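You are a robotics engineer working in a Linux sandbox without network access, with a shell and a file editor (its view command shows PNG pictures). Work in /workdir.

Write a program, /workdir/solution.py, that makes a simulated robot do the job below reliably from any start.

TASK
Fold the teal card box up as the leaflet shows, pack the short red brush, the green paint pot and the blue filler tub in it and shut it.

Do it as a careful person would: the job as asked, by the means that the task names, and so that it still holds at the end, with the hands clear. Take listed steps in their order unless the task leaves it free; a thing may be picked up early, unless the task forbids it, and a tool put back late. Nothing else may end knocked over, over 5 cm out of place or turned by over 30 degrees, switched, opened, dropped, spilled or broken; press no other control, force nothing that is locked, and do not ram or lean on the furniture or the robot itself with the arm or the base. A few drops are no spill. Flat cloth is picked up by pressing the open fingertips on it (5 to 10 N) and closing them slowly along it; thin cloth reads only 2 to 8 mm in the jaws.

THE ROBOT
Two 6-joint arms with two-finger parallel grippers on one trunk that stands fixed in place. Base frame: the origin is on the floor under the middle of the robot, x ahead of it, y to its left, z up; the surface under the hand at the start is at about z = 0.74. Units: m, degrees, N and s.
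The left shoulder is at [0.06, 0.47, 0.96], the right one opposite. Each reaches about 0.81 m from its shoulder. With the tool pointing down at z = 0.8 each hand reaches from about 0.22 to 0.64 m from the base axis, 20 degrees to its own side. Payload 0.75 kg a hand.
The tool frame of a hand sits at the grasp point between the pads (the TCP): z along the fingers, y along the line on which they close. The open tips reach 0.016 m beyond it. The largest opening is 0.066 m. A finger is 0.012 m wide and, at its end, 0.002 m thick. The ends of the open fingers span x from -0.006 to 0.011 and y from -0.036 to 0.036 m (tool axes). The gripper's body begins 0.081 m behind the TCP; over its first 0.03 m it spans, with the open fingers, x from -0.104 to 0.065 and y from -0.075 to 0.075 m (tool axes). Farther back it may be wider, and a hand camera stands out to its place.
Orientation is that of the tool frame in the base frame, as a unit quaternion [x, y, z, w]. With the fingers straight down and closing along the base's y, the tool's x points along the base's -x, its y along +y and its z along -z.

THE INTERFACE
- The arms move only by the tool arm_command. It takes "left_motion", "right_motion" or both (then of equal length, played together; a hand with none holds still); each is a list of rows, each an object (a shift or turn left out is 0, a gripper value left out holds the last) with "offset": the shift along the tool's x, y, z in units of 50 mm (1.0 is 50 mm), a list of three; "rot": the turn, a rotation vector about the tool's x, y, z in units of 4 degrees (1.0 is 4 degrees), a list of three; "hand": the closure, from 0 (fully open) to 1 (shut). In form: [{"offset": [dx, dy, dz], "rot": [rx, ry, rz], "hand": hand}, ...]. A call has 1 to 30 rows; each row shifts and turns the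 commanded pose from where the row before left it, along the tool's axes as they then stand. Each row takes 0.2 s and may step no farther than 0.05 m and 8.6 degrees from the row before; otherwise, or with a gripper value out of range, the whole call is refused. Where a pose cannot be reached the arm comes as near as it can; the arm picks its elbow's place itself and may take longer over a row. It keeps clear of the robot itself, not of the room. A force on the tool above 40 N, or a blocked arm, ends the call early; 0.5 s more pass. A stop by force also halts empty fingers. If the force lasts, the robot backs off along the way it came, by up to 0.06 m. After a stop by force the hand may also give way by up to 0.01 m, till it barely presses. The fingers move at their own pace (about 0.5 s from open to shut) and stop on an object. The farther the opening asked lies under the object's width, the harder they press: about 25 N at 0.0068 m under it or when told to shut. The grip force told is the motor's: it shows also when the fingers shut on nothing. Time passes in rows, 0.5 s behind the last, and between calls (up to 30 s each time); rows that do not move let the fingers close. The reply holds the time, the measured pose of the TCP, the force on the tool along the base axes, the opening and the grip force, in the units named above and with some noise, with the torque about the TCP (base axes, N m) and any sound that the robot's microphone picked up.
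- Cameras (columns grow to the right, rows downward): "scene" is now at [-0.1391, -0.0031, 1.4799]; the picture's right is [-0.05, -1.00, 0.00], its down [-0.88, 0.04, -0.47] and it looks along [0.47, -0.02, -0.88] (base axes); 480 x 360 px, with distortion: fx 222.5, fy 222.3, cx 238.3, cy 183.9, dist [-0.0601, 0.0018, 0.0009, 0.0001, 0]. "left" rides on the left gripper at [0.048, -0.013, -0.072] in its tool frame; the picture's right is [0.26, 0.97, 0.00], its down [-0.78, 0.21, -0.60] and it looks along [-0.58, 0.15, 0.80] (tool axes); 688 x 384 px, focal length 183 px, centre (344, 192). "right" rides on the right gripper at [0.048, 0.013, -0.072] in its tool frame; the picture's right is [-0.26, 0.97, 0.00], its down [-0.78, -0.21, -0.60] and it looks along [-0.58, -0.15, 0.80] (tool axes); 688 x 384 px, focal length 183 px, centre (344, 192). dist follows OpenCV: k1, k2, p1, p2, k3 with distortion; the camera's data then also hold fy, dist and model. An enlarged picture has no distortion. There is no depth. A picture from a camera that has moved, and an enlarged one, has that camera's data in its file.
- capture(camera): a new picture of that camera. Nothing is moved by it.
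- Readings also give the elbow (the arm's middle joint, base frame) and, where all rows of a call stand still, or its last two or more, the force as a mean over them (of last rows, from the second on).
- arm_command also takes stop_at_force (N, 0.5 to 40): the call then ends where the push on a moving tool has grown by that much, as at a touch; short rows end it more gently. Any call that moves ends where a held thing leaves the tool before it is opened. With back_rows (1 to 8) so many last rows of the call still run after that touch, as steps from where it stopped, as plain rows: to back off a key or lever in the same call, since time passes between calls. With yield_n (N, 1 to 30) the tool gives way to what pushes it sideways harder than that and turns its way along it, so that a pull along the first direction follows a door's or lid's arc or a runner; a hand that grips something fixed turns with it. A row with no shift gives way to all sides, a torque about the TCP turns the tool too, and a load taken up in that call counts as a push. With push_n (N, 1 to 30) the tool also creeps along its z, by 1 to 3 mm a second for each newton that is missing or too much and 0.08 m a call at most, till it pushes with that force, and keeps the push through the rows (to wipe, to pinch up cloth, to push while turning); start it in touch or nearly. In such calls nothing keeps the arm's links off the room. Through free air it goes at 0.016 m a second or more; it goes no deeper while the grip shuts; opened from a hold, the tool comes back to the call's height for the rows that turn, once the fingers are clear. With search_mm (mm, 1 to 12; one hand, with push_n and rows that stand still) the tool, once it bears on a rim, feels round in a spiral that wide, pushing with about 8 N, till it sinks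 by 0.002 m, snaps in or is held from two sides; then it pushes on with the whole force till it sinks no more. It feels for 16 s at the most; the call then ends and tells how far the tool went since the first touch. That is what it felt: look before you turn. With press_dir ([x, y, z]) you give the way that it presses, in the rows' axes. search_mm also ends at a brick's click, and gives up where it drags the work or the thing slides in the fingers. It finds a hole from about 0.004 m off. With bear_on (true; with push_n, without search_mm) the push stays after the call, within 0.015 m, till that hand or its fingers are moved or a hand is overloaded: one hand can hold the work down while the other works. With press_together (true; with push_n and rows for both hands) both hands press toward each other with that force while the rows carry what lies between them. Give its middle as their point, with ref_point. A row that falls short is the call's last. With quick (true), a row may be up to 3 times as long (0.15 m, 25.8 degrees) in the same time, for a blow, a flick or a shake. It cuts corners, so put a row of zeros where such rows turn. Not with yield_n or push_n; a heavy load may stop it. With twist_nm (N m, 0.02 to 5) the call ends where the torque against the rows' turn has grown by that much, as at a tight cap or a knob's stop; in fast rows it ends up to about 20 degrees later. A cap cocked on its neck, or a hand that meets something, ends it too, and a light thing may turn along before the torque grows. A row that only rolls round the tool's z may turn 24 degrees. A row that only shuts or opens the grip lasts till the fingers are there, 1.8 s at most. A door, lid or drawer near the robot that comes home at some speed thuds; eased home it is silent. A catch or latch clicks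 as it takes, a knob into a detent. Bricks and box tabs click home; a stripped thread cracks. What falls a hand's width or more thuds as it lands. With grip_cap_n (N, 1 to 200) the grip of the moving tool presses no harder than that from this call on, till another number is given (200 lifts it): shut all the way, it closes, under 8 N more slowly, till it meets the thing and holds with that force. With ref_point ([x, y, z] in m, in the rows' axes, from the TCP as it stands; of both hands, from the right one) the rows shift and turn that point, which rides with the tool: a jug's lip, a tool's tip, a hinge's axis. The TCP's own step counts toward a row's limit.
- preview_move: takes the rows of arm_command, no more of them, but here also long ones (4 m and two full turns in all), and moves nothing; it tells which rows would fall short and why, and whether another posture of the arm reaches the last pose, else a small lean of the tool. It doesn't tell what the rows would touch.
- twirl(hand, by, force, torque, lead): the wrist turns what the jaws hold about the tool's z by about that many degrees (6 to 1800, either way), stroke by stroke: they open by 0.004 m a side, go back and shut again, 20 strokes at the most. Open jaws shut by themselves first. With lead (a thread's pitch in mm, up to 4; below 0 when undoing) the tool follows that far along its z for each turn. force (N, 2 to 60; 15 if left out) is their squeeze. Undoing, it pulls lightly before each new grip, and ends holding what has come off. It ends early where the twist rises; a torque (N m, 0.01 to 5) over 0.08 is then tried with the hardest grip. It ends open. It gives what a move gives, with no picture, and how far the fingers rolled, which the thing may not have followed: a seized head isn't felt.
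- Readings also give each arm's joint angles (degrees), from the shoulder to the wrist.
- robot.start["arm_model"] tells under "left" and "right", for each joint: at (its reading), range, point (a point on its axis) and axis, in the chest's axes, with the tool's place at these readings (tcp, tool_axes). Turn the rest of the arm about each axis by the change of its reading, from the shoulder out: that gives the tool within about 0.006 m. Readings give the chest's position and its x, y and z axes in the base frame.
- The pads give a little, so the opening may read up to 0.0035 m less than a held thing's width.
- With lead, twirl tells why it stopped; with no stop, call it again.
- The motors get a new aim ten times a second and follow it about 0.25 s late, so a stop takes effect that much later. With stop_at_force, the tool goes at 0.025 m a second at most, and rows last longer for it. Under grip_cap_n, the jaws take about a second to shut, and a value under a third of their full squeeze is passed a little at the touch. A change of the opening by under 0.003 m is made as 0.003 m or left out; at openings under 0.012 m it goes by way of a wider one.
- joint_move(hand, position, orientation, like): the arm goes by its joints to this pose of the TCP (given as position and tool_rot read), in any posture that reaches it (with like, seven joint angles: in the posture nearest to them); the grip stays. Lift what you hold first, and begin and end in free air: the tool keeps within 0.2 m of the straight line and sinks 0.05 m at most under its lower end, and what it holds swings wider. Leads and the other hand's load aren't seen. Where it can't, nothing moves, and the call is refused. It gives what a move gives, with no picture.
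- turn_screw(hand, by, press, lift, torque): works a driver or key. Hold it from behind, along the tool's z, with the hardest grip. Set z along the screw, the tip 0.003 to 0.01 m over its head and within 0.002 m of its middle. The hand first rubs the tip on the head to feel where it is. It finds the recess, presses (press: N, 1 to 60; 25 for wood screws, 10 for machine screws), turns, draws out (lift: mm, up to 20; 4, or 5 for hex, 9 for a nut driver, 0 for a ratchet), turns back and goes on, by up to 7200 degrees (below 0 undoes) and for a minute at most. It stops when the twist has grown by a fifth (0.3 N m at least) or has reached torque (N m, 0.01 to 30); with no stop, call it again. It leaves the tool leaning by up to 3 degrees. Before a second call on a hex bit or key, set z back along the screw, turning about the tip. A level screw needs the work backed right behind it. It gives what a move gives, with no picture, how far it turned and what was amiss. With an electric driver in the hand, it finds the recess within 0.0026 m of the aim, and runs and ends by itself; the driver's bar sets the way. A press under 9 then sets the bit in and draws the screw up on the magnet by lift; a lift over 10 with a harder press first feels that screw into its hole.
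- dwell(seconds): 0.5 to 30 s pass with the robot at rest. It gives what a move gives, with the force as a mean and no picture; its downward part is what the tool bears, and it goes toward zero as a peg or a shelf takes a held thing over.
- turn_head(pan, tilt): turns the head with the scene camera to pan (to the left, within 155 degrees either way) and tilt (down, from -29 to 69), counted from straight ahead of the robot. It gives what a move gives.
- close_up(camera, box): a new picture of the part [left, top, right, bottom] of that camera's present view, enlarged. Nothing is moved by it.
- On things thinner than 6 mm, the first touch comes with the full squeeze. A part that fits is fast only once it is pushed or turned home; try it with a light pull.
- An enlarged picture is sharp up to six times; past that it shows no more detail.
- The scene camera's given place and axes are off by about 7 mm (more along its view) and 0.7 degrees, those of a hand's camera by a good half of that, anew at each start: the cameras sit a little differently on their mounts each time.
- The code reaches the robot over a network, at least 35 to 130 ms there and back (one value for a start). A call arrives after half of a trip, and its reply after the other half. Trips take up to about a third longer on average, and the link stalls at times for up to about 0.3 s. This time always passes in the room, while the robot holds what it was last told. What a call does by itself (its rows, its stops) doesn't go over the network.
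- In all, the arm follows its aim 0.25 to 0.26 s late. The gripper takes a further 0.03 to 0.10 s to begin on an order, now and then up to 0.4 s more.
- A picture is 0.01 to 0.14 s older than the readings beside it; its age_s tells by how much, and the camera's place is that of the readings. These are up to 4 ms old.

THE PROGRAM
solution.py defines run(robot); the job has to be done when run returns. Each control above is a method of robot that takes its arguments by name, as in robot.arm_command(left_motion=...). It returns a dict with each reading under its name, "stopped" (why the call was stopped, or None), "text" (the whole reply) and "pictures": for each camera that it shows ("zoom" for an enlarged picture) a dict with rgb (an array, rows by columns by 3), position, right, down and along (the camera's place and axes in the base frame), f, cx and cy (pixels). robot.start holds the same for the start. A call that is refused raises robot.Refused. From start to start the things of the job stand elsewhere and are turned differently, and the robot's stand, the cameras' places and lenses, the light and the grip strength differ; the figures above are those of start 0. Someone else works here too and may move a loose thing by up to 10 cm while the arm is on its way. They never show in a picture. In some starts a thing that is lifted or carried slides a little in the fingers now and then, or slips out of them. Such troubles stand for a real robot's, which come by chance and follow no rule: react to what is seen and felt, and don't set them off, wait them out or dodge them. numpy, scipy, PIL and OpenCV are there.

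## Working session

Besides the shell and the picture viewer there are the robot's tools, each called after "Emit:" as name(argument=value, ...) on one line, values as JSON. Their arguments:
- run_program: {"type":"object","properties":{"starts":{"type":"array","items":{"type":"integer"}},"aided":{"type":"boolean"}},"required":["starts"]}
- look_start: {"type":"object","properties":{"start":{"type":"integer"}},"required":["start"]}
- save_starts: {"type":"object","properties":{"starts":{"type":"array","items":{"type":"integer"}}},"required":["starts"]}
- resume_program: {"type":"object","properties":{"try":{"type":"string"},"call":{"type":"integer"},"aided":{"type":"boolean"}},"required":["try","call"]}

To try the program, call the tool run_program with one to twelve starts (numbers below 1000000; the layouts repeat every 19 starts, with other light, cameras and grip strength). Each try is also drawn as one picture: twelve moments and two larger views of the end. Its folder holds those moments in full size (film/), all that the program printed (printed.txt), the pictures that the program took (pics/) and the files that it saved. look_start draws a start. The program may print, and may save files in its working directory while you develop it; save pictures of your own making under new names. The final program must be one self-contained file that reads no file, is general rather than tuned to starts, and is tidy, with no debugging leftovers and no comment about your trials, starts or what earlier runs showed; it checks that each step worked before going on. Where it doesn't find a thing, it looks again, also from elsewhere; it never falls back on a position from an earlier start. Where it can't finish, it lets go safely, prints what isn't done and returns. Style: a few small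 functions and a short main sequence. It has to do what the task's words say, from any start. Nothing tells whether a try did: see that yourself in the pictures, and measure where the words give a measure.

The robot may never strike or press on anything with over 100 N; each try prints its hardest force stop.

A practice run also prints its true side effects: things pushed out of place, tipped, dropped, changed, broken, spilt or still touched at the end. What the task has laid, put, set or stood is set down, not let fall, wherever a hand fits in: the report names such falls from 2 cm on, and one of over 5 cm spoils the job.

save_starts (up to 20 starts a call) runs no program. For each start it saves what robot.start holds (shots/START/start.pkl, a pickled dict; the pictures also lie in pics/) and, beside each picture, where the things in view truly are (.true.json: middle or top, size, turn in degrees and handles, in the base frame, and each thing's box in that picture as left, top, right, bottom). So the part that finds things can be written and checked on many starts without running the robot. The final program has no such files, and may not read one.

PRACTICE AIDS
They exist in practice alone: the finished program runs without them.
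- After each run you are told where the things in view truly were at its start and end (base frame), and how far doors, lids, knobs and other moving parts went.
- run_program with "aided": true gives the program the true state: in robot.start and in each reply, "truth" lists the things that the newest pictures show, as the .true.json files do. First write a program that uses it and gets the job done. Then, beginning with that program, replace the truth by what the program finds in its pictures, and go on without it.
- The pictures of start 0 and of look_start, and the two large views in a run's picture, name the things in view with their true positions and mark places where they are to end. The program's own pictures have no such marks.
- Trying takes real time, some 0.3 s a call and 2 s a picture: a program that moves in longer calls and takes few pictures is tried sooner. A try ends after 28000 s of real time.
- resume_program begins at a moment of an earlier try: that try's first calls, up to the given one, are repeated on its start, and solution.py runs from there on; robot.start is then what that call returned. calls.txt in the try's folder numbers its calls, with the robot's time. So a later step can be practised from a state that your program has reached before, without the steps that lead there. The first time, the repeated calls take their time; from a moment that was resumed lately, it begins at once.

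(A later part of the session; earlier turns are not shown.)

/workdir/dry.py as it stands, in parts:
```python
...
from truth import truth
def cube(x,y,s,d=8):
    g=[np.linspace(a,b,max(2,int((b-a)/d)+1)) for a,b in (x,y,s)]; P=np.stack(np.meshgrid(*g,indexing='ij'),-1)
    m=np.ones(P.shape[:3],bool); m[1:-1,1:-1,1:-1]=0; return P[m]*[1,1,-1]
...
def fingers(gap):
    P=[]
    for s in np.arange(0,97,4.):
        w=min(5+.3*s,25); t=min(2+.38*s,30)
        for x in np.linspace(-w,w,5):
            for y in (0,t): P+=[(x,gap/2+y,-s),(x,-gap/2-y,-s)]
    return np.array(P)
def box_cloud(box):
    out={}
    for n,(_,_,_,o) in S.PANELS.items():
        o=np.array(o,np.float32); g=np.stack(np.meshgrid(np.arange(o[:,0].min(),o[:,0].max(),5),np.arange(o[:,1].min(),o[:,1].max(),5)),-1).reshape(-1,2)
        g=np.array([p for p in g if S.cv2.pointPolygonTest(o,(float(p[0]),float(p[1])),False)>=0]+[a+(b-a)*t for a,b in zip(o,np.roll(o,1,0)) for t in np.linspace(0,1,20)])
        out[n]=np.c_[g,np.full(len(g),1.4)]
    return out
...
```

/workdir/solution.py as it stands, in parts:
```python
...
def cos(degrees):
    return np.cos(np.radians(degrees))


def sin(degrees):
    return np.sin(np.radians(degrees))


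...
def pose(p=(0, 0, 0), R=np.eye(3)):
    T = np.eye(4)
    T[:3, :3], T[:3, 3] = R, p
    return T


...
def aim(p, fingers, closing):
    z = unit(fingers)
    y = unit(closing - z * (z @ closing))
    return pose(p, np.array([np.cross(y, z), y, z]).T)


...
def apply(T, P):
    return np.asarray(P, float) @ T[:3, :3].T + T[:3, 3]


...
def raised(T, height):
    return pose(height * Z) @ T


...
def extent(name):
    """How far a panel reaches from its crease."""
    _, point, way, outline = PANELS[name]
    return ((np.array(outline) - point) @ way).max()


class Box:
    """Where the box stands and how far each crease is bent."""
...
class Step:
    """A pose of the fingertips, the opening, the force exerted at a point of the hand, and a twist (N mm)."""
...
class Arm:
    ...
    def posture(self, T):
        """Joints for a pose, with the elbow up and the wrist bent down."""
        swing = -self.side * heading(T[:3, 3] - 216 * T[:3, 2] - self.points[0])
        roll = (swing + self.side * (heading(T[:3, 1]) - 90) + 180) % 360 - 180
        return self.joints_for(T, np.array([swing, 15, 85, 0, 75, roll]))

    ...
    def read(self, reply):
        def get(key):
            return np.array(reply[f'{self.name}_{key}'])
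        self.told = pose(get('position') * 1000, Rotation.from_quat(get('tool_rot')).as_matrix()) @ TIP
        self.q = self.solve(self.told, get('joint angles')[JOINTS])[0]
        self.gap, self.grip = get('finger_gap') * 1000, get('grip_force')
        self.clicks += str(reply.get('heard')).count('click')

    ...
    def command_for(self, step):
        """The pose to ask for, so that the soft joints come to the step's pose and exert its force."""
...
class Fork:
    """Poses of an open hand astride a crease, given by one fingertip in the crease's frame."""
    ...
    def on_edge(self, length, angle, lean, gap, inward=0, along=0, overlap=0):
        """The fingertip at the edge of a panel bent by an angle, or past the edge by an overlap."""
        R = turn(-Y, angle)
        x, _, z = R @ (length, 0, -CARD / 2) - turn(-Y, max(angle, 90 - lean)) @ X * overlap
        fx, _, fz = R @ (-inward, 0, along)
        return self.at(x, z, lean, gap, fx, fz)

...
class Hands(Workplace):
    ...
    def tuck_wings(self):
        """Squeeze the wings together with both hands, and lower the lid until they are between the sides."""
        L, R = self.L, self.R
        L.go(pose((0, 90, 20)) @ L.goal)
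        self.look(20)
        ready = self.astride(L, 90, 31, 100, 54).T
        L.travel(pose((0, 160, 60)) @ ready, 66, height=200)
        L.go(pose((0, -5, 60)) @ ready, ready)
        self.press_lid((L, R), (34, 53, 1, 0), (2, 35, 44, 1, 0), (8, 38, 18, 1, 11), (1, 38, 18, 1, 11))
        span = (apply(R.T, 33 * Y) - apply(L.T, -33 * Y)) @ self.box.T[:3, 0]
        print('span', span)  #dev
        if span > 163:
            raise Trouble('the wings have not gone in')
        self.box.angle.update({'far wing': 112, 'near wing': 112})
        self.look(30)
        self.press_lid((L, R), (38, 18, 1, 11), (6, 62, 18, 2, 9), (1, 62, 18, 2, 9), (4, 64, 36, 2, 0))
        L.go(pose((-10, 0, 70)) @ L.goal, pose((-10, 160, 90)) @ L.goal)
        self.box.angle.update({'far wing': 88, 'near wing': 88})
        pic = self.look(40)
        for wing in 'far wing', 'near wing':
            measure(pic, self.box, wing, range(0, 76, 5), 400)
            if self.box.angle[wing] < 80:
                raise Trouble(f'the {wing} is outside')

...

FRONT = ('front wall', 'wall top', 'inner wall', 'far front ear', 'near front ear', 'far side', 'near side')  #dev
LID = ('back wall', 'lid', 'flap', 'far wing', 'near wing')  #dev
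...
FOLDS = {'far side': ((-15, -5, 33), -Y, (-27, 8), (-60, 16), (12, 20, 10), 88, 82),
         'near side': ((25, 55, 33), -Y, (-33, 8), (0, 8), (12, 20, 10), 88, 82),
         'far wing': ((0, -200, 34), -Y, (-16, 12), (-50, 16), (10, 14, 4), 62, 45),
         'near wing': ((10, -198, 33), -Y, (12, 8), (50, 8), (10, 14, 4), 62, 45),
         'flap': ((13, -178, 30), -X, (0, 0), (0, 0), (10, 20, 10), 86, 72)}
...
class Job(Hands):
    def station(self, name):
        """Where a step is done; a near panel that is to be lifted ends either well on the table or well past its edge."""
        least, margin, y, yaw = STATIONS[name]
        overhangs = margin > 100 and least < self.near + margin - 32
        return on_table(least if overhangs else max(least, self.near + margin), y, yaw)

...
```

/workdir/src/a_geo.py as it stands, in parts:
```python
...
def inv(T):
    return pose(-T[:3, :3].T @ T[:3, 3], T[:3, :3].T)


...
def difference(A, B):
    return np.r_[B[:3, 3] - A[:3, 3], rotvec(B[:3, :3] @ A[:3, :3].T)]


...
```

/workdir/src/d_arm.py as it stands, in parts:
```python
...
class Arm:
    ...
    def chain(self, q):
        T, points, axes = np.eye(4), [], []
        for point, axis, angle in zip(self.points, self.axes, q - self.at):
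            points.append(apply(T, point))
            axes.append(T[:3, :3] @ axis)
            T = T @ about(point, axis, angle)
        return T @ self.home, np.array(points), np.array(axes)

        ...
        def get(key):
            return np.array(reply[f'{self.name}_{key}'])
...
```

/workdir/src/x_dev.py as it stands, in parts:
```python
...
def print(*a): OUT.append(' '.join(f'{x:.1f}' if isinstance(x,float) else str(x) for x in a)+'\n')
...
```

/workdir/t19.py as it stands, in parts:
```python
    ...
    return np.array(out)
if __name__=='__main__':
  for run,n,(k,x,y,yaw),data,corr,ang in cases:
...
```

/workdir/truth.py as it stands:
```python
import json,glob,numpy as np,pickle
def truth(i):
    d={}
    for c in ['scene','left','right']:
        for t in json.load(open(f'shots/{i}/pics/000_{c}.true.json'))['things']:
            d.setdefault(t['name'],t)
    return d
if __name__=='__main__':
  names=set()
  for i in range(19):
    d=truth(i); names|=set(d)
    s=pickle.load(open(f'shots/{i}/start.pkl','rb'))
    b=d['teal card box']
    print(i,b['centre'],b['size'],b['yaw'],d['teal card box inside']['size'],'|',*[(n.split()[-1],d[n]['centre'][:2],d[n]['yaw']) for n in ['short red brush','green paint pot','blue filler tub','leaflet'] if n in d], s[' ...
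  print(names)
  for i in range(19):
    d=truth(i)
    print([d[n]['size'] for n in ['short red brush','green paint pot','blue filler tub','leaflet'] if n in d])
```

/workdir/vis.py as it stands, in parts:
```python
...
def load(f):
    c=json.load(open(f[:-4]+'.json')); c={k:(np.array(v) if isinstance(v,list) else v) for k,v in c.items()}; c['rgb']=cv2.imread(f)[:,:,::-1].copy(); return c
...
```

```bash
cd /workdir; cat > bi <<'E'
#!/bin/bash
for d in runs/$1_*; do echo -n "${d:9}: "; awk '/== [0-9]+ fold/{printf " |%s:", $2} /\. held/{match($0,/(fS|nS|fW|nW|FL)=-?[0-9]+/); printf " %s", substr($0,RSTART+3,RLENGTH-3)} /^STOPPED.*force/{printf " S"} /^ALL DONE/{printf " DONE"}' $d/out.txt; echo; done
E
chmod +x bi; ./bi 065; for x in "79 3 4" "142 10 11" "150 10 11"; do set -- $x; echo "#### $1"; awk "/== $2 /,/== $3 /" runs/065_start$1/out.txt | grep -v -e TEXT -e '\. off' -e '^  ' | sed -E 's/ +/ /g; s/\| gap [0-9.]+//' | cut -c1-150 | head -24; done
```

```text
start127:  |3: 26 |4: 0 23 |5: |8: |9: S S 26 |10: 24 |11: 78 DONE
start140:  |3: 27 |4: 25 |5: |8: |9: 26 |10: 25 |11: 31 DONE
start141:  |3: 25 |4: 0 0 33 |5: |8: |9: 0 S S 28 |10: 26 |11: 36 DONE
start142:  |3: 24 |4: 26 |5: |8: |9: 26 |10:
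start143:  S |3: 27 |4: 23 |5: |8: |9: 26 |10: 28 |11: 32 DONE
start150:  |3: 24 |4: 26 |5: |8: |9: 22 |10:
start79:  |3:
start81:  |3: 26 |4: S 0 28 |5: |8: |9: S 1 21 |10: 28 |11: 37 DONE
start89:  |3: S 23 |4: 1 26 |5: |8: |9: 1 22 |10: 3 31 |11: 27 DONE
start90:  |3: 27 |4: 26 |5: |8: |9: S 1 23 |10: 26 |11: 31 DONE
#### 79
== 3 folding the far side up t 152.2
pin height -0.2
[102] . pinned box [388. -77.9 -0.1] [ 0.1 -0.2 -7.9]  err [-2.3 -2.6 1.5] F [ 2. -2. -18.]
folding the far side up: a move fell short: out of reach
[109] measured fS=-1(7) fF=-1(0) fB=-4(0) at [399.3 -66.2] -8.9
[111] measured fS=-1(0) at [399.3 -66.2] -8.9
pin height -0.0
[118] . pinned box [395.9 -69.6 0.1] [ 0. 0. -9.1]  err [-2.7 -3.3 1.5] F [ 2. -1. -11.]
[120] . hauled box [382.3 -70.6 0.2] [ 0.1 0. -7.5]  err [-2. 1.1 1.7] F [ 0. -0. -8.]
pin height -0.4
[127] . pinned box [382.2 -70.9 0.2] [ 0.1 0. -7.4]  err [ 0.7 -0.1 1.4] F [ 1. -1. -20.]
STOPPED 129 stopped in row 18 (left hand): the arm was blocked (hand on something outside); the commanded pose is now the measured one
folding the far side up: a move fell short: stopped in row 18 (left hand): the arm was blocked (hand on something outside); the commanded pose is now 
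[134] measured fS=0(0) fF=-1(0) fB=-4(0) at [383.2 -68. ] -7.5
[136] measured fS=0(0) at [383.2 -68. ] -7.5
pin height -0.1
[143] . pinned box [379.7 -71. 0.2] [ 0.1 0. -7.7]  err [-0.4 -1.1 1.4] F [ -2. 2. -15.]
folding the far side up: a move fell short: out of reach
[150] measured fS=0(5) fF=-1(0) fB=-3(0) at [390.6 -58.6] -8.9
[152] measured fS=0(0) at [390.6 -58.6] -8.9
pin height -0.1
[159] . pinned box [387.3 -61.7 0.2] [ 0.1 -0. -9. ]  err [-2.8 -1.6 1.4] F [ 0. 1. -9.]
[161] . hauled box [376.9 -71.6 0.1] [ 0. 0. -7.8]  err [-5.2 -1.7 2. ] F [-4. 6. -2.]
pin height -0.2
#### 142
== 10 folding the near wing up t 633.8
[322] . gripped box [324.7 91.7 0.4] [-0.1 0.1 1. ] F=90  err [-2.2 -1.7 -0.1] F [0. 1. 2.]
pin height -0.0
[330] . pinned box [377.3 103.9 0.1] [ 0. -0.1 0.7]  err [-1.7 -1.4 1.5] F [ -1. 2. -19.]
folding the near wing up: a move fell short: out of reach
[337] look err [ 2.2 1.7 -0.4] moved [-24.9 23.3 -1.1]
[337] measured nW=-4(1) at [357.6 119. ] -2.0
[339] measured nW=9(1) at [357.6 119. ] -2.0
[345] . gripped box [352. 127.3 -0.1] [-0. 0. -0.5] F=90  err [ 0.1 -0.5 -0.8] F [-2. 2. 4.]
pin height -0.0
[353] . pinned box [374.7 105.1 0.3] [ 0.1 -0. 1.1]  err [-2.8 -1.5 1.5] F [ -2. 4. -16.]
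[356] . under box [374.6 105. 0.3] [ 0.1 -0. 1.2] nW=1  err [-3.5 1.8 0.3] F [ 13. 4. -10.]
[358] . top 107/104 box [370.8 106.4 0.3] [ 0.1 -0. 3.1] nW=0  err [11.4 -2.7 3.1] F [-2. -3. 5.]
[359] . top 116 box [370.8 106.4 0.3] [ 0.1 -0. 3.1] nW=0  err [11.8 -2. 3.8] F [-1. -0. -2.]
[360] . top 109 box [370.7 106.4 0.3] [ 0.1 -0. 3.1] nW=0  err [11.3 -3. 3.5] F [-1. -1. 2.]
[361] . top 106 box [370.7 106.4 0.3] [ 0.1 -0. 3.1] nW=0  err [12. -2.7 3.8] F [-1. -1. 2.]
[367] measured nW=-3(0) at [376. 98.] 1.4
[369] measured nW=6(0) at [376. 98.] 1.4
pin height -0.1
[378] . pinned box [370.9 105.6 0. ] [-0. -0.1 3.1]  err [ 0.1 -1.3 1.5] F [ 2. -3. -22.]
folding the near wing up: a move fell short: out of reach
[391] look err [ 2.2 1.6 -0.2] moved [-31.9 19.6 -5.6]
[394] . gripped box [338.5 125.3 0.2] [-0.2 0. -2.8] F=90  err [-1.3 -0.7 1.1] F [-1. 2. 2.]
pin height -0.1
#### 150
== 10 folding the near wing up t 593.0
[298] . gripped box [329.4 87.5 0.3] [-0.1 0. 0.3] F=90  err [-2.2 -0.4 -1.2] F [-0. 1. 3.]
pin height 0.8
[306] . pinned box [378.7 100.2 -0.2] [-0. 0.1 0.6]  err [-2.7 -0.8 1.5] F [ -1. 3. -18.]
STOPPED 308 stopped in row 18 (left hand): the arm was blocked (hand on something outside); the commanded pose is now the measured one
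folding the near wing up: a move fell short: stopped in row 18 (left hand): the arm was blocked (hand on something outside); the commanded pose is now
[313] measured nW=-4(0) at [381.9 95.1] -0.4
[315] measured nW=9(0) at [381.9 95.1] -0.4
pin height 0.9
[322] . pinned box [379.1 99.8 -0.3] [-0.1 0. 0.8]  err [-1.7 -2.5 1.4] F [ 1. -1. -20.]
[325] . under box [379.1 99.8 0.1] [ 0.1 -0. 0.8] nW=0  err [-3.3 1.1 -1.1] F [ 15. 7. -14.]
[327] . top 109/104 box [375.7 101.4 0.1] [ 0.1 -0. 2.5] nW=0  err [10.8 -2.9 1.9] F [-3. -2. 1.]
[328] . top 117 box [375.7 101.4 -0. ] [ 0. -0.1 2.5] nW=0  err [12.6 -2.3 2.6] F [-2. -2. 5.]
[329] . top 110 box [375.7 101.4 -0. ] [ 0. -0.1 2.5] nW=0  err [12.7 -2.3 4. ] F [-3. -3. 5.]
[330] . top 106 box [375.7 101.4 -0. ] [ 0. -0.1 2.5] nW=0  err [13.1 -1.6 5.1] F [-1. -2. 5.]
[336] measured nW=-3(0) at [378. 96.3] 1.4
[338] measured nW=9(0) at [378. 96.3] 1.4
pin height 0.9
[345] . pinned box [375.3 101. -0.3] [-0.1 0.1 2.5]  err [-2.2 -2.4 1.5] F [ -2. 5. -17.]
[348] . under box [375.3 101. -0.3] [-0.1 0. 2.5] nW=0  err [-3.1 -0.6 -0.4] F [12. 4. -9.]
[350] . top 104/104 box [370.2 103.7 -0. ] [ 0. -0. 5.3] nW=2  err [10.7 -3.2 2.2] F [-2. -2. 4.]
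[358] measured nW=-3(2) at [372.4 98.2] 4.2
[360] measured nW=3(2) at [372.4 98.2] 4.2
[366] . gripped box [369.8 100.8 -0.1] [-0.1 -0.1 5.3] F=90  err [-1.5 -2. -0.3] F [-2. 3. 6.]
```

```bash
cd /workdir && grep -h -A0 '^TEXT' runs/065_start{79,142,150}/out.txt | grep -v 'held thing' | cut -c1-330 | head -8; for s in 127 141 81 89 90 143; do echo "## $s"; grep -B2 -A3 'STOPPED.*force' runs/065_start$s/out.txt | grep -v -e TEXT -e 'fell short' -e '^--' -e 'pin height'| sed -E 's/ +/ /g; s/\| gap [0-9.]+//' | cut -c1-110; done
```

```text
TEXT 104 right hand out of reach, approached as far as the arm can: row 18 (row 18: the arm would meet the other arm; short by 0.006 m and 1.0 degrees)
--
TEXT 105 left hand out of reach, approached as far as the arm can: row 4 (row 4: the arm would meet the other arm; short by 0.017 m and 1.0 degrees)
--
TEXT 129 stopped in row 18 (left hand): the arm was blocked (hand on something outside); the commanded pose is now the measured one
--
TEXT 145 right hand out of reach, approached as far as the arm can: row 17 (row 17: the arm would meet the other arm; short by 0.007 m and 1.0 degrees)
--
## 127
[298] . touch box [333.7 83.1 0.1] [ 0. -0. 1.1] fW=0  err [-2.4 1.4 0.6] F [-19. -4. 2.]
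[299] . up 18 [34.3 9.6] box [333.7 83.1 0.1] [0.1 0. 1.2] fW=13  err [-1.9 1.5 -1.4] F [-21. -5. 6.]
STOPPED 300 stopped in row 5 (left hand): the force on the tool passed its limit at 40 N (the readings are fro
STOPPED 301 stopped in row 1 (left hand): the arm was blocked (hand on something outside); the commanded pose 
[325] . touch box [331.4 83.4 0. ] [ 0. -0.1 1. ] fW=0  err [-2.9 1.8 0.6] F [-22. -6. 5.]
[326] . up 19 [34.1 10.2] box [331.6 83.3 0. ] [ 0. -0.1 0.9] fW=14  err [-2.3 1.7 -0.7] F [-22. -5. 5.]
STOPPED 327 stopped in row 7 (left hand): the force on the tool passed its limit at 40 N (the readings are fro
[332] measured fW=3(3) at [341.3 86.5] 0.9
## 141
[356] . touch box [341.3 87.2 0. ] [ 0. -0.1 1.1] fW=0  err [-2. -0.1 0.8] F [-19. -2. -1.]
[357] . up 20 [34.5 11.2] box [341.2 87.1 0.1] [0.1 0. 1.1] fW=15  err [-2.1 -0.2 0.4] F [-20. -2. -1.]
STOPPED 358 stopped in row 4 (left hand): the force on the tool passed its limit at 40 N (the readings are fro
[363] measured fW=0(0) at [351.3 88.3] 1.4
[381] . touch box [332.7 87.2 0. ] [-0. -0. 0.4] fW=0  err [-3.7 0.4 0.6] F [-25. -7. 8.]
[382] . up 19 [33.9 10.3] box [333. 87.1 -0.1] [-0. -0. 0.3] fW=14  err [-2.7 0.5 -0.5] F [-21. -2. -0.]
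STOPPED 383 stopped in row 6 (left hand): the force on the tool passed its limit at 40 N (the readings are fro
[388] measured fW=1(1) at [341.7 87.1] 0.8
## 81
[138] . pinned box [313.7 -77.4 0.1] [ 0.1 0.1 -6.6]  err [-0.6 -0.7 1.4] F [ 1. -1. -13.]
STOPPED 139 stopped in row 3 (left hand): the force on the tool passed its limit at 40 N (the readings are fro
[144] measured nS=32(0) nF=-3(0) nB=45(0) at [319.4 -76.6] -6.2
[342] . touch box [331.7 80.8 0.1] [ 0. -0.1 -0.8] fW=0  err [-2.7 1. 0.7] F [-18. -3. 1.]
[343] . up 17 [34.8 9.3] box [331.7 80.8 0.1] [ 0.1 -0. -0.9] fW=13  err [-2. 1. -1.5] F [-19. -3. 2.]
STOPPED 344 stopped in row 5 (left hand): the force on the tool passed its limit at 40 N (the readings are fro
[349] measured fW=1(0) at [336.6 84.8] 0.1
## 89
[112] . pinned box [318.4 -68.4 -0.1] [ 0.2 0. -4.4]  err [-2.7 -1.4 1.5] F [ -2. 4. -13.]
[114] . touch box [318.4 -68.4 -0.1] [ 0.2 0. -4.4] fS=0  err [-2. 2.3 1.2] F [-20. -7. 1.]
STOPPED 115 stopped in row 7 (left hand): the force on the tool passed its limit at 40 N (the readings are fro
[120] measured fS=-2(0) fF=-1(0) fB=-2(0) at [322.3 -71.5] -4.7
## 90
[276] . pinned box [332.1 86. 0.3] [ 0. -0. -0.]  err [-5. -2.5 1.5] F [ -1. 5. -15.]
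[278] . touch box [332.1 86. 0.3] [ 0. -0. -0.] fW=0  err [-2.3 1. 0.3] F [-21. -6. 4.]
STOPPED 279 stopped in row 7 (left hand): the force on the tool passed its limit at 40 N (the readings are fro
[284] measured fW=-1(0) at [336. 88.6] 0.6
## 143
[63] . pinned box [ 354.7 -220.7 0.2] [ 0.1 -0.2 3. ]  err [-1.3 0.1 1.3] F [ 2. 1. -16.]
STOPPED 64 stopped in row 9 (right hand): the force on the tool passed its limit at 40 N (the readings are fro
```

```bash
cd /workdir && cat > t23.py <<'E'
import pickle,sys,numpy as np
np.set_printoptions(precision=2,suppress=True,linewidth=200)
for a in sys.argv[1:]:
    s,h,n0,n1=a.split(':'); st,log=pickle.load(open(f'runs/065_start{s}/log.pkl','rb')); print('#',a)
    for n,f,k,r in log:
        if int(n0)<=n<=int(n1) and f=='arm_command': print(n,len(k.get(h+'_motion',[])),np.array(r[h+'_contact_force']).round(),np.array(r[h+'_moment']),r[h+'_joint angles'],(np.array(r[h+'_position'])*1000).round(1),(r['stopped'] or '')[:18])
E
python3 t23.py 81:left:135:139 143:right:60:64 127:left:294:301 141:left:352:358 90:left:274:279; grep -B4 'STOPPED.*force' runs/065_start{81,143}/out.txt | grep 'pin h'
```

```text
# 81:left:135:139
135 17 [-2.  4.  2.] [0.08 0.1  0.  ] [57.0, 40.6, 0.0, 82.8, 38.8, 32.4, -57.3] [322.7 -57.9 821.6] 
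137 11 [-4.  4. 16.] [ 0.   -0.13  0.32] [57.1, 47.1, 0.0, 82.1, 45.0, 27.3, -64.4] [325.7 -60.3 768.8] 
138 2 [-5.  8. 20.] [ 0.12 -0.13  0.25] [57.1, 47.1, 0.0, 82.1, 45.4, 27.4, -64.9] [325.8 -60.5 768.7] 
139 12 [ 6. -6. -1.] [ 0.08  0.05 -0.15] [56.6, 47.8, 0.0, 80.5, 44.7, 28.5, -65.0] [331.  -62.6 769.8] stopped in row 3 (
# 143:right:60:64
60 15 [ 1. -1.  4.] [ 0.02  0.07 -0.02] [11.2, 11.1, 0.0, 127.5, 2.6, 38.7, -75.5] [ 377.  -401.4  818.6] 
62 11 [ 0. -1. 11.] [0.06 0.06 0.04] [11.4, 21.1, 0.0, 128.8, 2.4, 27.6, -75.2] [ 375.6 -402.5  759.2] 
63 2 [-2. -1. 21.] [-0.08  0.61  0.01] [11.4, 21.1, 0.0, 128.8, 2.4, 27.6, -75.1] [ 375.8 -402.5  759. ] 
64 20 [3. 2. 4.] [-0.13  0.34  0.  ] [22.4, 22.5, 0.0, 125.8, 2.5, 29.4, -63.9] [ 368.6 -338.3  759.7] stopped in row 9 (
# 127:left:294:301
295 11 [ 2. -3. 21.] [-0.23  0.32 -0.03] [58.7, 56.4, 0.0, 63.0, 33.7, 35.0, -52.6] [ 338.5 -109.5  765.5] 
296 2 [-0.  1. 24.] [-0.08  0.44 -0.07] [58.7, 56.4, 0.0, 63.0, 33.6, 35.0, -52.5] [ 338.5 -109.5  765.5] 
297 0 [-1.  2. 25.] [-0.13  0.37 -0.02] [58.7, 56.4, 0.0, 63.0, 33.6, 35.0, -52.5] [ 338.5 -109.5  765.5] 
298 18 [-15.   4.  25.] [-0.2   0.53  0.03] [58.6, 56.5, 0.0, 62.9, 33.6, 35.0, -52.4] [ 339.5 -109.9  765.2] 
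299 7 [-19.   8.  24.] [-0.27  0.41  0.16] [58.6, 56.6, 0.0, 62.8, 33.6, 35.0, -52.2] [ 339.6 -109.8  765.1] 
300 8 [ 1. -0.  2.] [ 0.05  0.18 -0.14] [57.3, 56.5, 0.0, 62.9, 33.2, 34.6, -51.9] [ 353.6 -103.5  765.8] stopped in row 5 (
301 7 [-1.  1.  2.] [-0.09  0.08  0.01] [57.3, 56.5, 0.0, 62.9, 33.2, 34.7, -51.8] [ 353.6 -103.6  766. ] stopped in row 1 (
# 141:left:352:358
353 11 [ 1. -3. 22.] [0.15 0.23 0.26] [58.9, 57.2, 0.0, 61.7, 29.1, 35.5, -51.7] [ 342.7 -108.   760.8] 
354 2 [-2.  1. 25.] [0.16 0.28 0.22] [58.9, 57.2, 0.0, 61.7, 29.2, 35.4, -51.9] [ 342.7 -108.   760.8] 
355 0 [-0.  2. 25.] [0.13 0.31 0.14] [58.9, 57.2, 0.0, 61.7, 29.3, 35.4, -52.0] [ 342.8 -108.1  760.7] 
356 18 [-10.  -1.  26.] [ 0.04  0.88 -0.3 ] [58.9, 57.1, 0.0, 61.8, 28.9, 35.2, -51.6] [ 343.2 -108.   760.7] 
357 7 [-15.   1.  25.] [-0.04  0.64 -0.07] [58.9, 57.2, 0.0, 61.7, 28.8, 35.2, -51.4] [ 343.5 -108.1  760.8] 
358 8 [0. 2. 2.] [ 0.02  0.12 -0.01] [58.0, 57.2, 0.0, 61.6, 28.8, 35.0, -51.4] [ 353.1 -103.9  761.1] stopped in row 4 (
# 90:left:274:279
275 11 [-1.  3. 23.] [-0.12  0.42 -0.07] [59.6, 55.4, 0.0, 65.0, 33.6, 33.0, -53.9] [ 330.8 -110.7  765.9] 
276 2 [-4.  5. 26.] [-0.15  0.34  0.06] [59.6, 55.5, 0.0, 65.0, 33.5, 33.0, -53.9] [ 330.7 -110.8  765.9] 
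277 0 [-3.  6. 27.] [-0.17  0.32  0.08] [59.6, 55.5, 0.0, 65.0, 33.5, 33.0, -53.8] [ 330.8 -110.8  765.8] 
278 18 [-18.   6.  27.] [-0.11  0.19  0.16] [59.6, 55.5, 0.0, 64.8, 33.4, 33.2, -53.7] [ 331.2 -110.6  765.5] 
279 7 [-1.  3.  3.] [ 0.05 -0.06 -0.05] [58.9, 55.6, 0.0, 64.6, 33.0, 33.3, -53.2] [ 339.3 -107.8  766.3] stopped in row 7 (
runs/065_start81/out.txt-pin height -0.2
runs/065_start81/out.txt-pin height -0.0
runs/065_start143/out.txt-pin height -1.0
```

```bash
cd /workdir && cat > t24.py <<'E'
import numpy as np,sys,pickle,glob
from scipy.spatial import cKDTree
import solution as S
src=open('dry.py').read(); exec(src[src.index('def cube'):src.index('def box_cloud')])
def parts(side,gap): return {'fing':fingers(gap),'link':cube((-25,25),(-75,75),(97,125),5),'cam':cube((15,63),(-25-13*side,25-13*side),(72,115),5),'rear':cube((-107,0),(-25,25),(122,170),5),'arm':cube((-30,30),(-35,35),(125,240),5)}
PL,PR=parts(1,58),parts(-1,62)
def make(C,d): o=C.__new__(C); o.__dict__.update(d); return o
def load(run):
    st=pickle.load(open(max(glob.glob(f'runs/{run}/ck_*.pkl'),key=lambda f:int(f.split('_')[-1][:-4])),'rb')); return make(S.Arm,st['L']),make(S.Arm,st['R']),st['job']['near']
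def clear(run,name,pin,cam,al,tilt,ang,share=.7,force=22.5,push=16):
    L,R,near=load(run); j=S.Job.__new__(S.Job); j.near=near; box=S.Box(j.station(name)); u,v,t=pin
    T=box.T@S.pose((u,v,0))@S.aim((0,0,2.8+5*S.sin(t)),(0,-S.sin(t),-S.cos(t)),S.X); n=S.extent(name)
    st=S.Fork(box,name,cam,al,tilt).on_edge(n,ang,8,62,push,250/n*(ang>0))
    p=-share*st.force*[1,1,0]; lev=(S.apply(st.T,st.at)-T[:3,3])*[1,1,0]; sl=S.Step(T,None,p-force*S.Z,twist=np.cross(lev,p))
    L.aimed=L.posture(S.raised(T,5)); R.aimed=R.posture(S.Fork(box,name,cam,al,tilt).on_edge(n+3,max(ang-4,0),8,62).T); A,B=L.command_for(sl),R.command_for(st)
    c=sorted((cKDTree(S.apply(A,P)).query(S.apply(B,Q))[0].min().round(),a,b) for a,P in PL.items() for b,Q in PR.items())
    return c[0]
Y,X=S.Y,S.X
OLD={'far side':((-15,-5,33),-Y,-60,8),'near side':((25,55,33),-Y,0,8),'far wing':((0,-198,31),-Y,-50,8),'near wing':((10,-196,31),-Y,50,8),'flap':((13,-178,30),-X,0,0)}
NEW={k:(f[0],f[1],*f[2]) for k,f in S.FOLDS.items()}
def table(G,runs,**k):
    for name,g in G.items(): print(name,g[0],g[2:],' '.join(f"{r[9:]}:"+'/'.join(f'{c[0]:.0f}{c[1][0]}{c[2][0]}' for a in(0,28) for c in [clear(r,name,*g,a,**k)]) for r in runs))
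RUNS=[d[5:] for d in sorted(glob.glob('runs/065*'))]
if __name__=='__main__': table(NEW,RUNS); table(OLD,RUNS)
E
python3 t24.py
```

```text
far side (-15, -5, 33) (-27, 8) 127:1rr/0rr 140:1ra/1rl 141:0rl/1rf 142:1rl/1rl 143:1rl/1rl 150:1ra/0rf 79:1rl/1rr 81:2rr/1rr 89:0rl/1rr 90:1ra/0rl
near side (25, 55, 33) (-33, 8) 127:1rl/2rf 140:0rl/2rf 141:1rf/1rf 142:1rf/1rf 143:1rf/1rf 150:1ra/1rl 79:1rl/1rf 81:2rl/1rf 89:1rl/2rf 90:1rf/1rf
far wing (0, -200, 34) (-16, 12) 127:1rr/1rr 140:0rr/2rr 141:1rr/1rr 142:1rr/1rr 143:1rr/1rr 150:0rr/1rr 79:1rr/1rr 81:1rr/1rr 89:1rr/1rr 90:1rr/1rr
near wing (10, -198, 33) (12, 8) 127:1rl/1rf 140:1ra/1rf 141:0rl/1rl 142:1rl/1rl 143:1rf/2rl 150:0rl/1rl 79:1ra/1rf 81:1rf/1rf 89:1rl/1rf 90:1rf/1rl
flap (13, -178, 30) (0, 0) 127:1rl/0rl 140:1rl/1rl 141:1rl/1rf 142:2rl/0rf 143:1rl/1rf 150:1rl/1rl 79:1rl/0rl 81:2rl/2rf 89:1rl/1rl 90:1rl/1rf
far side (-15, -5, 33) (-60, 8) 127:1rr/1rr 140:1rr/1rr 141:9rr/1rr 142:12rr/4rr 143:13rr/6rr 150:6rr/1rr 79:1rr/1rr 81:1rr/1rr 89:1rr/1rr 90:1rr/1rr
near side (25, 55, 33) (0, 8) 127:12rr/19rf 140:6rr/9rf 141:2rr/13rf 142:1rr/14rr 143:2rr/16rf 150:1rr/6rf 79:10rf/9rf 81:9rr/19rr 89:10rr/20rf 90:12rr/10rf
far wing (0, -198, 31) (-50, 8) 127:1rr/1rr 140:1rr/1rr 141:1rr/1rr 142:1rr/1rr 143:1rr/1rr 150:1rr/1rr 79:1rr/2rr 81:1rr/1rr 89:1rr/1rr 90:1rr/0rr
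near wing (10, -196, 31) (50, 8) 127:2rr/10rr 140:1rr/6rf 141:1rr/11rf 142:2rr/6rr 143:2rr/11rf 150:1rr/5rr 79:1rr/5rr 81:1rr/8rr 89:1rr/11rr 90:1rr/6rf
flap (13, -178, 30) (0, 0) 127:1rl/0rl 140:1rl/1rl 141:1rl/1rf 142:2rl/0rf 143:1rl/1rf 150:1rl/1rl 79:1rl/0rl 81:2rl/2rf 89:1rl/1rl 90:1rl/1rf
```

```bash
cd /workdir && cat > t25.py <<'E'
from t24 import *
def poses(run,name,pin,cam,al,tilt,ang,share=.7,force=22.5,push=16):
    L,R,near=load(run); j=S.Job.__new__(S.Job); j.near=near; box=S.Box(j.station(name)); u,v,t=pin
    T=box.T@S.pose((u,v,0))@S.aim((0,0,2.8+5*S.sin(t)),(0,-S.sin(t),-S.cos(t)),S.X); n=S.extent(name)
    st=S.Fork(box,name,cam,al,tilt).on_edge(n,ang,8,62,push,250/n*(ang>0))
    p=-share*st.force*[1,1,0]; lev=(S.apply(st.T,st.at)-T[:3,3])*[1,1,0]; sl=S.Step(T,None,p-force*S.Z,twist=np.cross(lev,p))
    L.aimed=L.posture(S.raised(T,5)); R.aimed=R.posture(S.Fork(box,name,cam,al,tilt).on_edge(n+3,max(ang-4,0),8,62).T); A,B=L.command_for(sl),R.command_for(st)
    return A,B,L.chain(L.aimed)[0],R.chain(R.aimed)[0],T,st.T
def dist(A,B,a=('fing','link','cam','arm')): return min((cKDTree(S.apply(A,PL[p])).query(S.apply(B,PR[q]))[0].min().round(),p,q) for p in a for q in a)
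def axis(A,B):
    s=np.outer(np.linspace(0,216,30),-S.Z); return cKDTree(S.apply(A,s)).query(S.apply(B,s))[0].min()
def table(G,runs,ang=0,**k):
  for name,g in G.items():
    row=[]
    for r in runs:
        A,B,a,b,_,_=poses(r,name,*g,ang,**k); c=dist(A,B); row.append(f"{r[9:]}:{c[0]:.0f}{c[1][0]}{c[2][0]}/{axis(A,B):.0f}")
    print(name,g[0],g[2:],*row)
if __name__=='__main__':
  table(NEW,RUNS); table(OLD,RUNS)
  for name in 'far side','near wing','far wing':
    A,B,a,b,T,U=poses('065_start79',name,*NEW[name],0); print(name,S.difference(T,A),S.difference(U,B),S.difference(a,A),S.difference(b,B))
  print(*S.OUT)
E
python3 t25.py; grep -h '^TEXT' runs/065_start{142,150}/out.txt | grep -v 'held thing' | cut -c1-170 | head -5
```

```text
far side (-15, -5, 33) (-27, 8) 127:31ff/48 140:36ff/58 141:33ff/54 142:38ff/56 143:33ff/51 150:28ff/51 79:31ff/53 81:32ff/49 89:29ff/47 90:30ff/48
near side (25, 55, 33) (-33, 8) 127:33ff/61 140:39ff/62 141:33ff/59 142:41ff/66 143:29ff/59 150:33ff/58 79:38ff/60 81:34ff/62 89:33ff/61 90:28ff/56
far wing (0, -200, 34) (-16, 12) 127:42ff/59 140:48ff/65 141:44ff/61 142:42ff/59 143:42ff/58 150:38ff/55 79:44ff/62 81:42ff/59 89:40ff/57 90:42ff/56
near wing (10, -198, 33) (12, 8) 127:30ff/54 140:33ff/59 141:30ff/55 142:38ff/64 143:24ff/52 150:29ff/55 79:29ff/54 81:30ff/54 89:29ff/54 90:24ff/48
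flap (13, -178, 30) (0, 0) 127:52ff/86 140:52ff/92 141:48ff/89 142:52ff/90 143:47ff/85 150:42ff/85 79:53ff/87 81:54ff/85 89:51ff/86 90:48ff/83
far side (-15, -5, 33) (-60, 8) 127:65ff/78 140:73ff/87 141:69ff/83 142:69ff/83 143:66ff/80 150:64ff/79 79:68ff/82 81:64ff/78 89:63ff/76 90:65ff/77
near side (25, 55, 33) (0, 8) 127:63ff/85 140:66ff/88 141:63ff/84 142:70ff/91 143:59ff/83 150:61ff/84 79:64ff/84 81:63ff/86 89:62ff/84 90:58ff/80
far wing (0, -198, 31) (-50, 8) 127:78ff/93 140:87ff/101 141:81ff/95 142:77ff/93 143:77ff/92 150:77ff/90 79:83ff/97 81:77ff/93 89:77ff/92 90:78ff/90
near wing (10, -196, 31) (50, 8) 127:63ff/84 140:65ff/90 141:64ff/86 142:71ff/94 143:58ff/82 150:58ff/85 79:61ff/84 81:63ff/84 89:63ff/85 90:58ff/79
flap (13, -178, 30) (0, 0) 127:52ff/86 140:52ff/92 141:48ff/89 142:52ff/90 143:47ff/85 150:42ff/85 79:53ff/87 81:54ff/85 89:51ff/86 90:48ff/83
far side [ 43.   39.2 -25.4   1.8   0.8   6.2] [-47.8  38.1  10.4   0.9   1.7  10.3] [ 41.6  42.4 -30.2   3.6  -0.8   3.6] [-44.8  42.2  13.1   2.3   2.6   3.9]
near wing [-63.3  -3.3 -43.2   3.7   4.5  -4.2] [38.5 -6.4 13.4 -0.5 -4.3  5.4] [-63.5  -0.  -48.    5.4   2.6  -6.5] [40.6 -3.3 14.7  1.9 -3.3 -1.6]
far wing [ 51.5  47.  -31.2   2.4   0.9   6.5] [-39.7  27.1   6.    0.1   1.4  10.2] [ 51.2  50.2 -36.1   4.3  -0.9   4.3] [-35.8  30.9   9.1   1.2   2.3   3.5]

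TEXT 244 heard: click, click
TEXT 332 left hand out of reach, approached as far as the arm can: row 18 (row 18: the arm would meet the other arm; short by 0.008 m and 1.0 degrees)
TEXT 380 left hand out of reach, approached as far as the arm can: row 18 (row 18: the arm would meet the other arm; short by 0.003 m and 0.0 degrees)
TEXT 381 right hand out of reach, approached as far as the arm can: row 1 (row 1: the arm would meet the other arm; short by 0.003 m and 0.0 degrees)
TEXT 382 left hand out of reach, approached as far as the arm can: row 1 (row 1: the arm would meet the other arm; short by 0.017 m and 0.0 degrees)
```

```bash
cd /workdir && cat > t26.py <<'E'
from t25 import *
def sd(A,PA,B,PB):
    out=[]
    for p,P in PA.items():
        if p=='fing': continue
        lo,hi=P.min(0),P.max(0)
        for q,Q in PB.items():
            Z=S.apply(S.inv(A)@B,Q); d=np.maximum(lo-Z,Z-hi); out.append(((np.linalg.norm(np.maximum(d,0),axis=1)+np.minimum(d.max(1),0)).min().round(),p[0],q[0]))
    return min(out)
def both(A,B): a=sd(A,PL,B,PR); b=sd(B,PR,A,PL); return min(a,(b[0],b[2],b[1]))
def table(G,runs,ang=0,**k):
  for name,g in G.items():
    row=[]
    for r in runs:
        A,B,a,b,_,_=poses(r,name,*g,ang,**k); row.append(f"{r[9:]}:"+'/'.join(f'{c[0]:.0f}{c[1]}{c[2]}' for c in (both(A,B),both(A,b),both(a,B))))
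    print(name,g[2:],*row)
if __name__=='__main__':
  table(NEW,RUNS); table(OLD,RUNS[3:7])
E
python3 t26.py
```

```text
far side (-27, 8) 127:-9rr/26rl/-7rl 140:-7rl/21rl/-10rl 141:-11rl/18rl/-7rl 142:-10rl/21rl/-2rl 143:-7rl/22rl/-4rl 150:-12rl/14rl/-5rl 79:-12rr/30rr/-3rl 81:-8rr/32rl/-3rl 89:-8rr/22rl/-10rl 90:-7rr/25rl/-5rl
near side (-33, 8) 127:-3rf/9rl/22rl 140:-10rf/-2rl/3rl 141:-7rf/-4rl/14rl 142:-10rr/-11rl/18ar 143:-7rr/-7rl/20rl 150:-13rf/-9rl/-1rl 79:-13rf/6rl/10rl 81:2rl/9rl/31lr 89:-3rf/9rl/23rl 90:-9rf/7rl/13rl
far wing (-16, 12) 127:-22rr/-2rr/5ar 140:-24rr/1rr/2rl 141:-16rr/14rr/1rl 142:-13rr/18rr/0rl 143:-13rr/19rr/5rl 150:-20rr/11rr/1rl 79:-23rr/-11rr/-5ar 81:-17rr/-1rr/6ra 89:-23rr/0rr/6ra 90:-22rr/-1rr/5ar
near wing (12, 8) 127:-8rr/-13rl/20rl 140:-15rf/-18rl/2rl 141:-12rr/-14rl/13rl 142:-16rr/-12rl/13rr 143:-11rr/-11rl/17rr 150:-16rl/-21rl/2rl 79:-14rl/-19rl/9rl 81:-9rr/-6rl/27lr 89:-9rr/-12rl/20rl 90:-12rf/-16rl/13rl
flap (0, 0) 127:-7rl/30rl/11rl 140:-11rl/19rl/1rl 141:-10rl/22rl/3rl 142:-8rl/26rl/5rl 143:-6rl/27rl/7rl 150:-14rl/14rl/1rl 79:-10rl/24rl/12rl 81:-1rl/35rl/19rl 89:-8rl/28rl/10rl 90:-10rl/25rl/8rl
far side (-60, 8) 142:12rr/51rr/8rl 143:13rr/52rr/11rl 150:6rr/44rr/8rl 79:-15rr/22rr/16ar
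near side (0, 8) 142:-10rr/16rl/29rr 143:-1rr/16rl/32rr 150:-3rr/-3rl/28rl 79:10rf/5rl/35rl
far wing (-50, 8) 142:-14rr/14rr/12rl 143:-13rr/15rr/17rl 150:-21rr/5rr/13lr 79:-21rr/-3rr/6ar
near wing (50, 8) 142:-11rr/-6rr/19rr 143:-4rr/-4rr/21rr 150:-12rr/-2rr/28rl 79:-7rr/2rl/32rl
flap (0, 0) 142:-8rl/26rl/5rl 143:-6rl/27rl/7rl 150:-14rl/14rl/1rl 79:-10rl/24rl/12rl
```

```bash
cd /workdir && cat > t27.py <<'E'
from t26 import *
def table(G,runs,**k):
  for name,g in G:
    row=[]
    for r in runs:
        c=[both(*poses(r,name,*g,ang,**k)[:2]) for ang in (0,28)]; row.append('/'.join(f'{x[0]:.0f}{x[1]}{x[2]}' for x in c))
    print(name,g[0],g[2:],*row)
RS=[r for r in RUNS if r[9:] in('140','142','150','79','81')]
table(NEW.items(),RS)
print()
table([('far side',((-15,-5,33),-Y,a,8)) for a in(-27,-41)]+[('near side',((25,55,33),-Y,a,8)) for a in(-33,-19)]+[('far wing',((0,-200,34),-Y,a,12)) for a in(-16,-24)]+[('near wing',((10,-198,33),-Y,a,t)) for a,t in((12,8),(24,8),(22,12))]+[('flap',NEW['flap'])],RS,share=.5,force=21)
E
python3 t27.py
```

```text
far side (-15, -5, 33) (-27, 8) -7rl/-10rr -10rl/-8rf -12rl/-13rl -12rr/-17rr -8rr/-14rr
near side (25, 55, 33) (-33, 8) -10rf/-13rf -10rr/-5rf -13rf/-15rf -13rf/-11rf 2rl/-2rf
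far wing (0, -200, 34) (-16, 12) -24rr/-16rr -13rr/-15rr -20rr/-23rr -23rr/-19rr -17rr/-14rr
near wing (10, -198, 33) (12, 8) -15rf/-6rf -16rr/-0rl -16rl/-8rl -14rl/-12rf -9rr/-5rf
flap (13, -178, 30) (0, 0) -11rl/-15rl -8rl/-11rl -14rl/-22rl -10rl/-15rl -1rl/-4rl

far side (-15, -5, 33) (-27, 8) -13rl/-10rf -14rl/-12rf -15rl/-16rl -7rl/-9rl -4rl/-6rr
far side (-15, -5, 33) (-41, 8) 2rl/1rf -1rl/-1rf -7rl/-7rl -2rr/-9rr 3rr/-4rr
near side (25, 55, 33) (-33, 8) -7rf/-9rf -3rr/1rf -11rf/-11rf -8rl/-8rf 9rl/5rf
near side (25, 55, 33) (-19, 8) 1rf/-0rf -2rr/9rr -2rf/-2rf 2rf/-0rf 18rr/17rf
far wing (0, -200, 34) (-16, 12) -16rr/-18rr -2rr/-9rr -6rr/-14rr -23rr/-21rr -19rr/-16rr
far wing (0, -200, 34) (-24, 12) -15rr/-16rr -1rr/-8rr -6rr/-13rr -24rr/-20rr -17rr/-13rr
near wing (10, -198, 33) (12, 8) -9rf/-11rf -16rr/-1rf -12rl/-10rf -11rl/-9rf 1rr/1rf
near wing (10, -198, 33) (24, 8) -3rr/-4rf -16rr/1rr -12rr/-6rf -2rf/-1rf 1rr/4rr
near wing (10, -198, 33) (22, 12) -2rr/-2rf -11rr/6rr -10rr/-4rf -0rf/1rf 1rr/9rr
flap (13, -178, 30) (0, 0) -9rl/-11rl -6rl/-7rl -14rl/-18rl -6rl/-11rl 4rl/0rl
```

```bash
cd /workdir && for s in 127 141 81 89 140 90 143 142; do echo "## $s $(grep recentred runs/065_start$s/out.txt | tail -1 | sed 's/.*edges//' | cut -c1-7)"; awk "/== 4 /,/== 5 /" runs/065_start$s/out.txt | grep -e '\. touch' -e '\. up' -e '\. more' | sed -E 's/ +/ /g; s/\| gap//; s/^\[[0-9]+\] \. //; s/\] \[[-0-9. ]* ([-0-9.]+ ?)\] nS/ \1] nS/' | cut -c1-120; done
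```

```text
## 127  232.4 
touch box [398.2 -67.3 0.1 -8.] nS=0  64.8 err [ 1.4 -1.1 0.6] F [15. 1. -7.]
up 14 [43.7 9.8] box [398.6 -67.4 -0.1 -7.9] nS=12  65.1 err [ 0.7 -1.8 -3.6] F [15. -1. -2.]
more 32 [-25. 21.6] box [398.7 -67.5 -0.  -7.8] nS=0  62.1 err [ 63.9 -25.5 1.1] F [-2. -1. 4.]
touch box [399.4 -68.6 0.1 -7.8] nS=0  65.0 err [ 2.1 -1.7 0.6] F [16. 1. -8.]
up 15 [43.1 10.2] box [399.9 -68.9 -0.1 -7.7] nS=12  65.3 err [ 1.4 -2.3 -3.1] F [16. 0. -4.]
more 31 [41.3 16.8] box [400.2 -69. 0.  -7.6] nS=22  65.1 err [-0.4 -2.3 -4.3] F [15. -1. -7.]
more 31 [40.6 17.8] box [400.4 -68.9 -0.1 -7.6] nS=23  65.3 err [ 0.4 -2.2 -3.3] F [16. 1. -9.]
## 141  249.0 
touch box [385.8 -77.2 0.1 -7.6] nS=0  65.3 err [ 3.2 -1.5 0.2] F [ 17. 6. -14.]
up 15 [43. 10.] box [385.9 -77.3 0.1 -7.6] nS=13  65.1 err [ 1.4 -1.2 -3.4] F [15. 0. -5.]
more 31 [-22.1 22.9] box [386. -77.3 0.1 -7.5] nS=0  61.9 err [ 61.1 -22.5 2.3] F [-1. -0. 4.]
touch box [394.5 -66.5 0.1 -7.7] nS=0  65.1 err [ 2.7 -1.4 0.3] F [ 18. 6. -13.]
up 16 [43.2 10.8] box [394.8 -66.6 0.  -7.6] nS=14  65.1 err [ 1.2 -1.4 -2.5] F [17. 3. -9.]
more 30 [-27.4 22.3] box [394.8 -66.6 0.2 -7.5] nS=0  62.1 err [ 66.8 -26.1 2.6] F [ 1. 3. -1.]
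touch box [394.8 -66.1 0.1 -7.4] nS=0  65.8 err [ 3.2 -2.1 0.4] F [ 18. 3. -12.]
up 14 [43.3 9. ] box [395.1 -66.2 0.  -7.3] nS=11  65.8 err [ 1.4 -2. -4.3] F [ 18. 4. -11.]
touch box [396. -66.4 -0.1 -7.2] nS=2  64.9 err [ 2.6 -0.8 0.2] F [ 17. 7. -16.]
up 16 [42.5 10.8] box [396.1 -66.4 0.1 -7.2] nS=16  65.1 err [ 1.9 -0.6 -2.7] F [17. 4. -9.]
more 30 [38.2 22.2] box [396.1 -66.4 -0.  -7.2] nS=32  64.9 err [ 2.8 -0.6 1.5] F [ 17. 6. -16.]
more 30 [37.3 23.1] box [396.3 -66.4 0.  -7.1] nS=33  64.9 err [ 3.8 -0.7 2.4] F [ 17. 7. -17.]
## 81  228.5 
touch box [391.1 -76.8 -0.  -6.8] nS=0  66.0 err [ 3.6 -1.5 -0.2] F [ 16. 5. -11.]
up 14 [42.6 9.1] box [391.3 -76.8 -0.1 -6.8] nS=12  66.0 err [ 2.3 -1.4 -4.2] F [15. 1. -3.]
more 32 [-19.7 24. ] box [391.2 -76.8 -0.  -6.8] nS=0  61.8 err [ 58.3 -22. 2.9] F [0. 1. 0.]
touch box [391.6 -77.7 -0.  -6.9] nS=0  66.0 err [ 3.2 -0.9 0. ] F [ 17. 4. -11.]
up 14 [43. 9.4] box [391.7 -77.8 -0.1 -6.8] nS=12  66.0 err [ 1.8 -1. -3.9] F [16. 1. -4.]
more 32 [40.1 19.3] box [391.8 -77.7 -0.1 -6.8] nS=25  66.0 err [ 0.9 -1.2 -2.5] F [15. -1. -6.]
more 32 [38.8 21.4] box [391.7 -77.7 -0.1 -6.8] nS=28  66.0 err [ 2.2 -1. -0.3] F [ 16. 4. -13.]
## 89  233.6 
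touch box [395.4 -64. 0.1 -7.7] nS=0  64.3 err [ 3.2 -2.1 -0. ] F [ 17. 6. -11.]
up 16 [41.8 10.6] box [395.6 -64. 0.  -7.7] nS=14  64.6 err [ 2.4 -2.4 -2.9] F [16. 4. -7.]
more 30 [-25.3 23.7] box [395.6 -64. 0.  -7.7] nS=1  61.4 err [ 64.3 -24.7 3.8] F [ 1. 3. -2.]
touch box [395.6 -64.2 0.  -7.6] nS=1  64.6 err [ 2.7 -2.5 -0.1] F [ 18. 9. -16.]
up 14 [42.3 9.3] box [395.8 -64.3 0.1 -7.6] nS=13  64.6 err [ 1.9 -2.7 -4.2] F [17. 4. -7.]
more 32 [39.9 17.8] box [396.1 -64.3 -0.  -7.5] nS=25  64.3 err [ 0.2 -2.8 -4.1] F [ 17. 5. -13.]
more 32 [39.4 18.9] box [396.1 -64.4 0.1 -7.5] nS=26  64.3 err [ 0.7 -2.8 -3. ] F [ 17. 6. -16.]
## 140  234.2 
touch box [389.7 -70.7 0.1 -5.7] nS=0  64.1 err [ 1.2 -1.6 -0.3] F [ 17. 5. -12.]
up 15 [43. 10.] box [390.8 -71. 0.  -5.4] nS=14  64.1 err [ 0.9 -2.1 -3.5] F [15. 1. -7.]
more 31 [40.9 16.6] box [391. -71.2 -0.1 -5.2] nS=23  64.1 err [-0.6 -2.9 -4.8] F [ 15. 1. -12.]
more 31 [40. 18.7] box [391.4 -71.2 -0.1 -5.1] nS=25  64.2 err [ 0.3 -2.7 -2.8] F [ 17. 6. -18.]
## 90  243.5 
touch box [396.7 -66. 0.1 -6.8] nS=0  64.5 err [ 2.8 -2.4 0.5] F [ 17. 5. -12.]
up 14 [42.9 9.1] box [396.8 -66. -0.  -6.8] nS=12  64.5 err [ 1.2 -2.5 -4.4] F [15. 1. -4.]
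more 32 [39.7 19. ] box [397. -66.1 0.  -6.8] nS=24  64.5 err [ 0.5 -2.7 -3. ] F [ 16. 4. -12.]
more 32 [39. 20.] box [397. -66.1 0.  -6.7] nS=26  64.5 err [ 1.3 -2.7 -1.9] F [ 16. 3. -11.]
## 143  237.6 
touch box [399.9 -72. 0.1 -6.4] nS=0  64.7 err [ 2.5 -2.7 -0. ] F [ 18. 6. -11.]
up 14 [43.1 9. ] box [400. -71.9 -0.  -6.4] nS=12  64.7 err [ 1.1 -2.7 -4.7] F [15. -1. 1.]
more 32 [41. 16.3] box [400.2 -71.8 0.  -6.4] nS=22  64.4 err [-0.8 -2.5 -5.9] F [14. -2. -1.]
more 32 [40.7 17. ] box [400.4 -71.8 -0.1 -6.3] nS=23  64.7 err [-0.4 -2.5 -5.3] F [15. -1. -2.]
## 142  235.7 
touch box [394. -58.4 0.  -7.3] nS=0  64.1 err [ 1.5 -0.4 1.4] F [ 17. 5. -13.]
up 15 [43.7 10.6] box [394. -58.3 -0.  -7.3] nS=13  64.4 err [ 0.3 -0.7 -2.8] F [15. -1. -4.]
more 30 [41. 19.3] box [394.1 -58.4 -0.  -7.3] nS=24  64.1 err [-0.4 -0.4 -1.5] F [ 15. 1. -11.]
more 30 [40.7 20.6] box [394.1 -58.3 -0.1 -7.2] nS=26  64.2 err [-0. -0.5 -0.2] F [ 16. 3. -13.]
```

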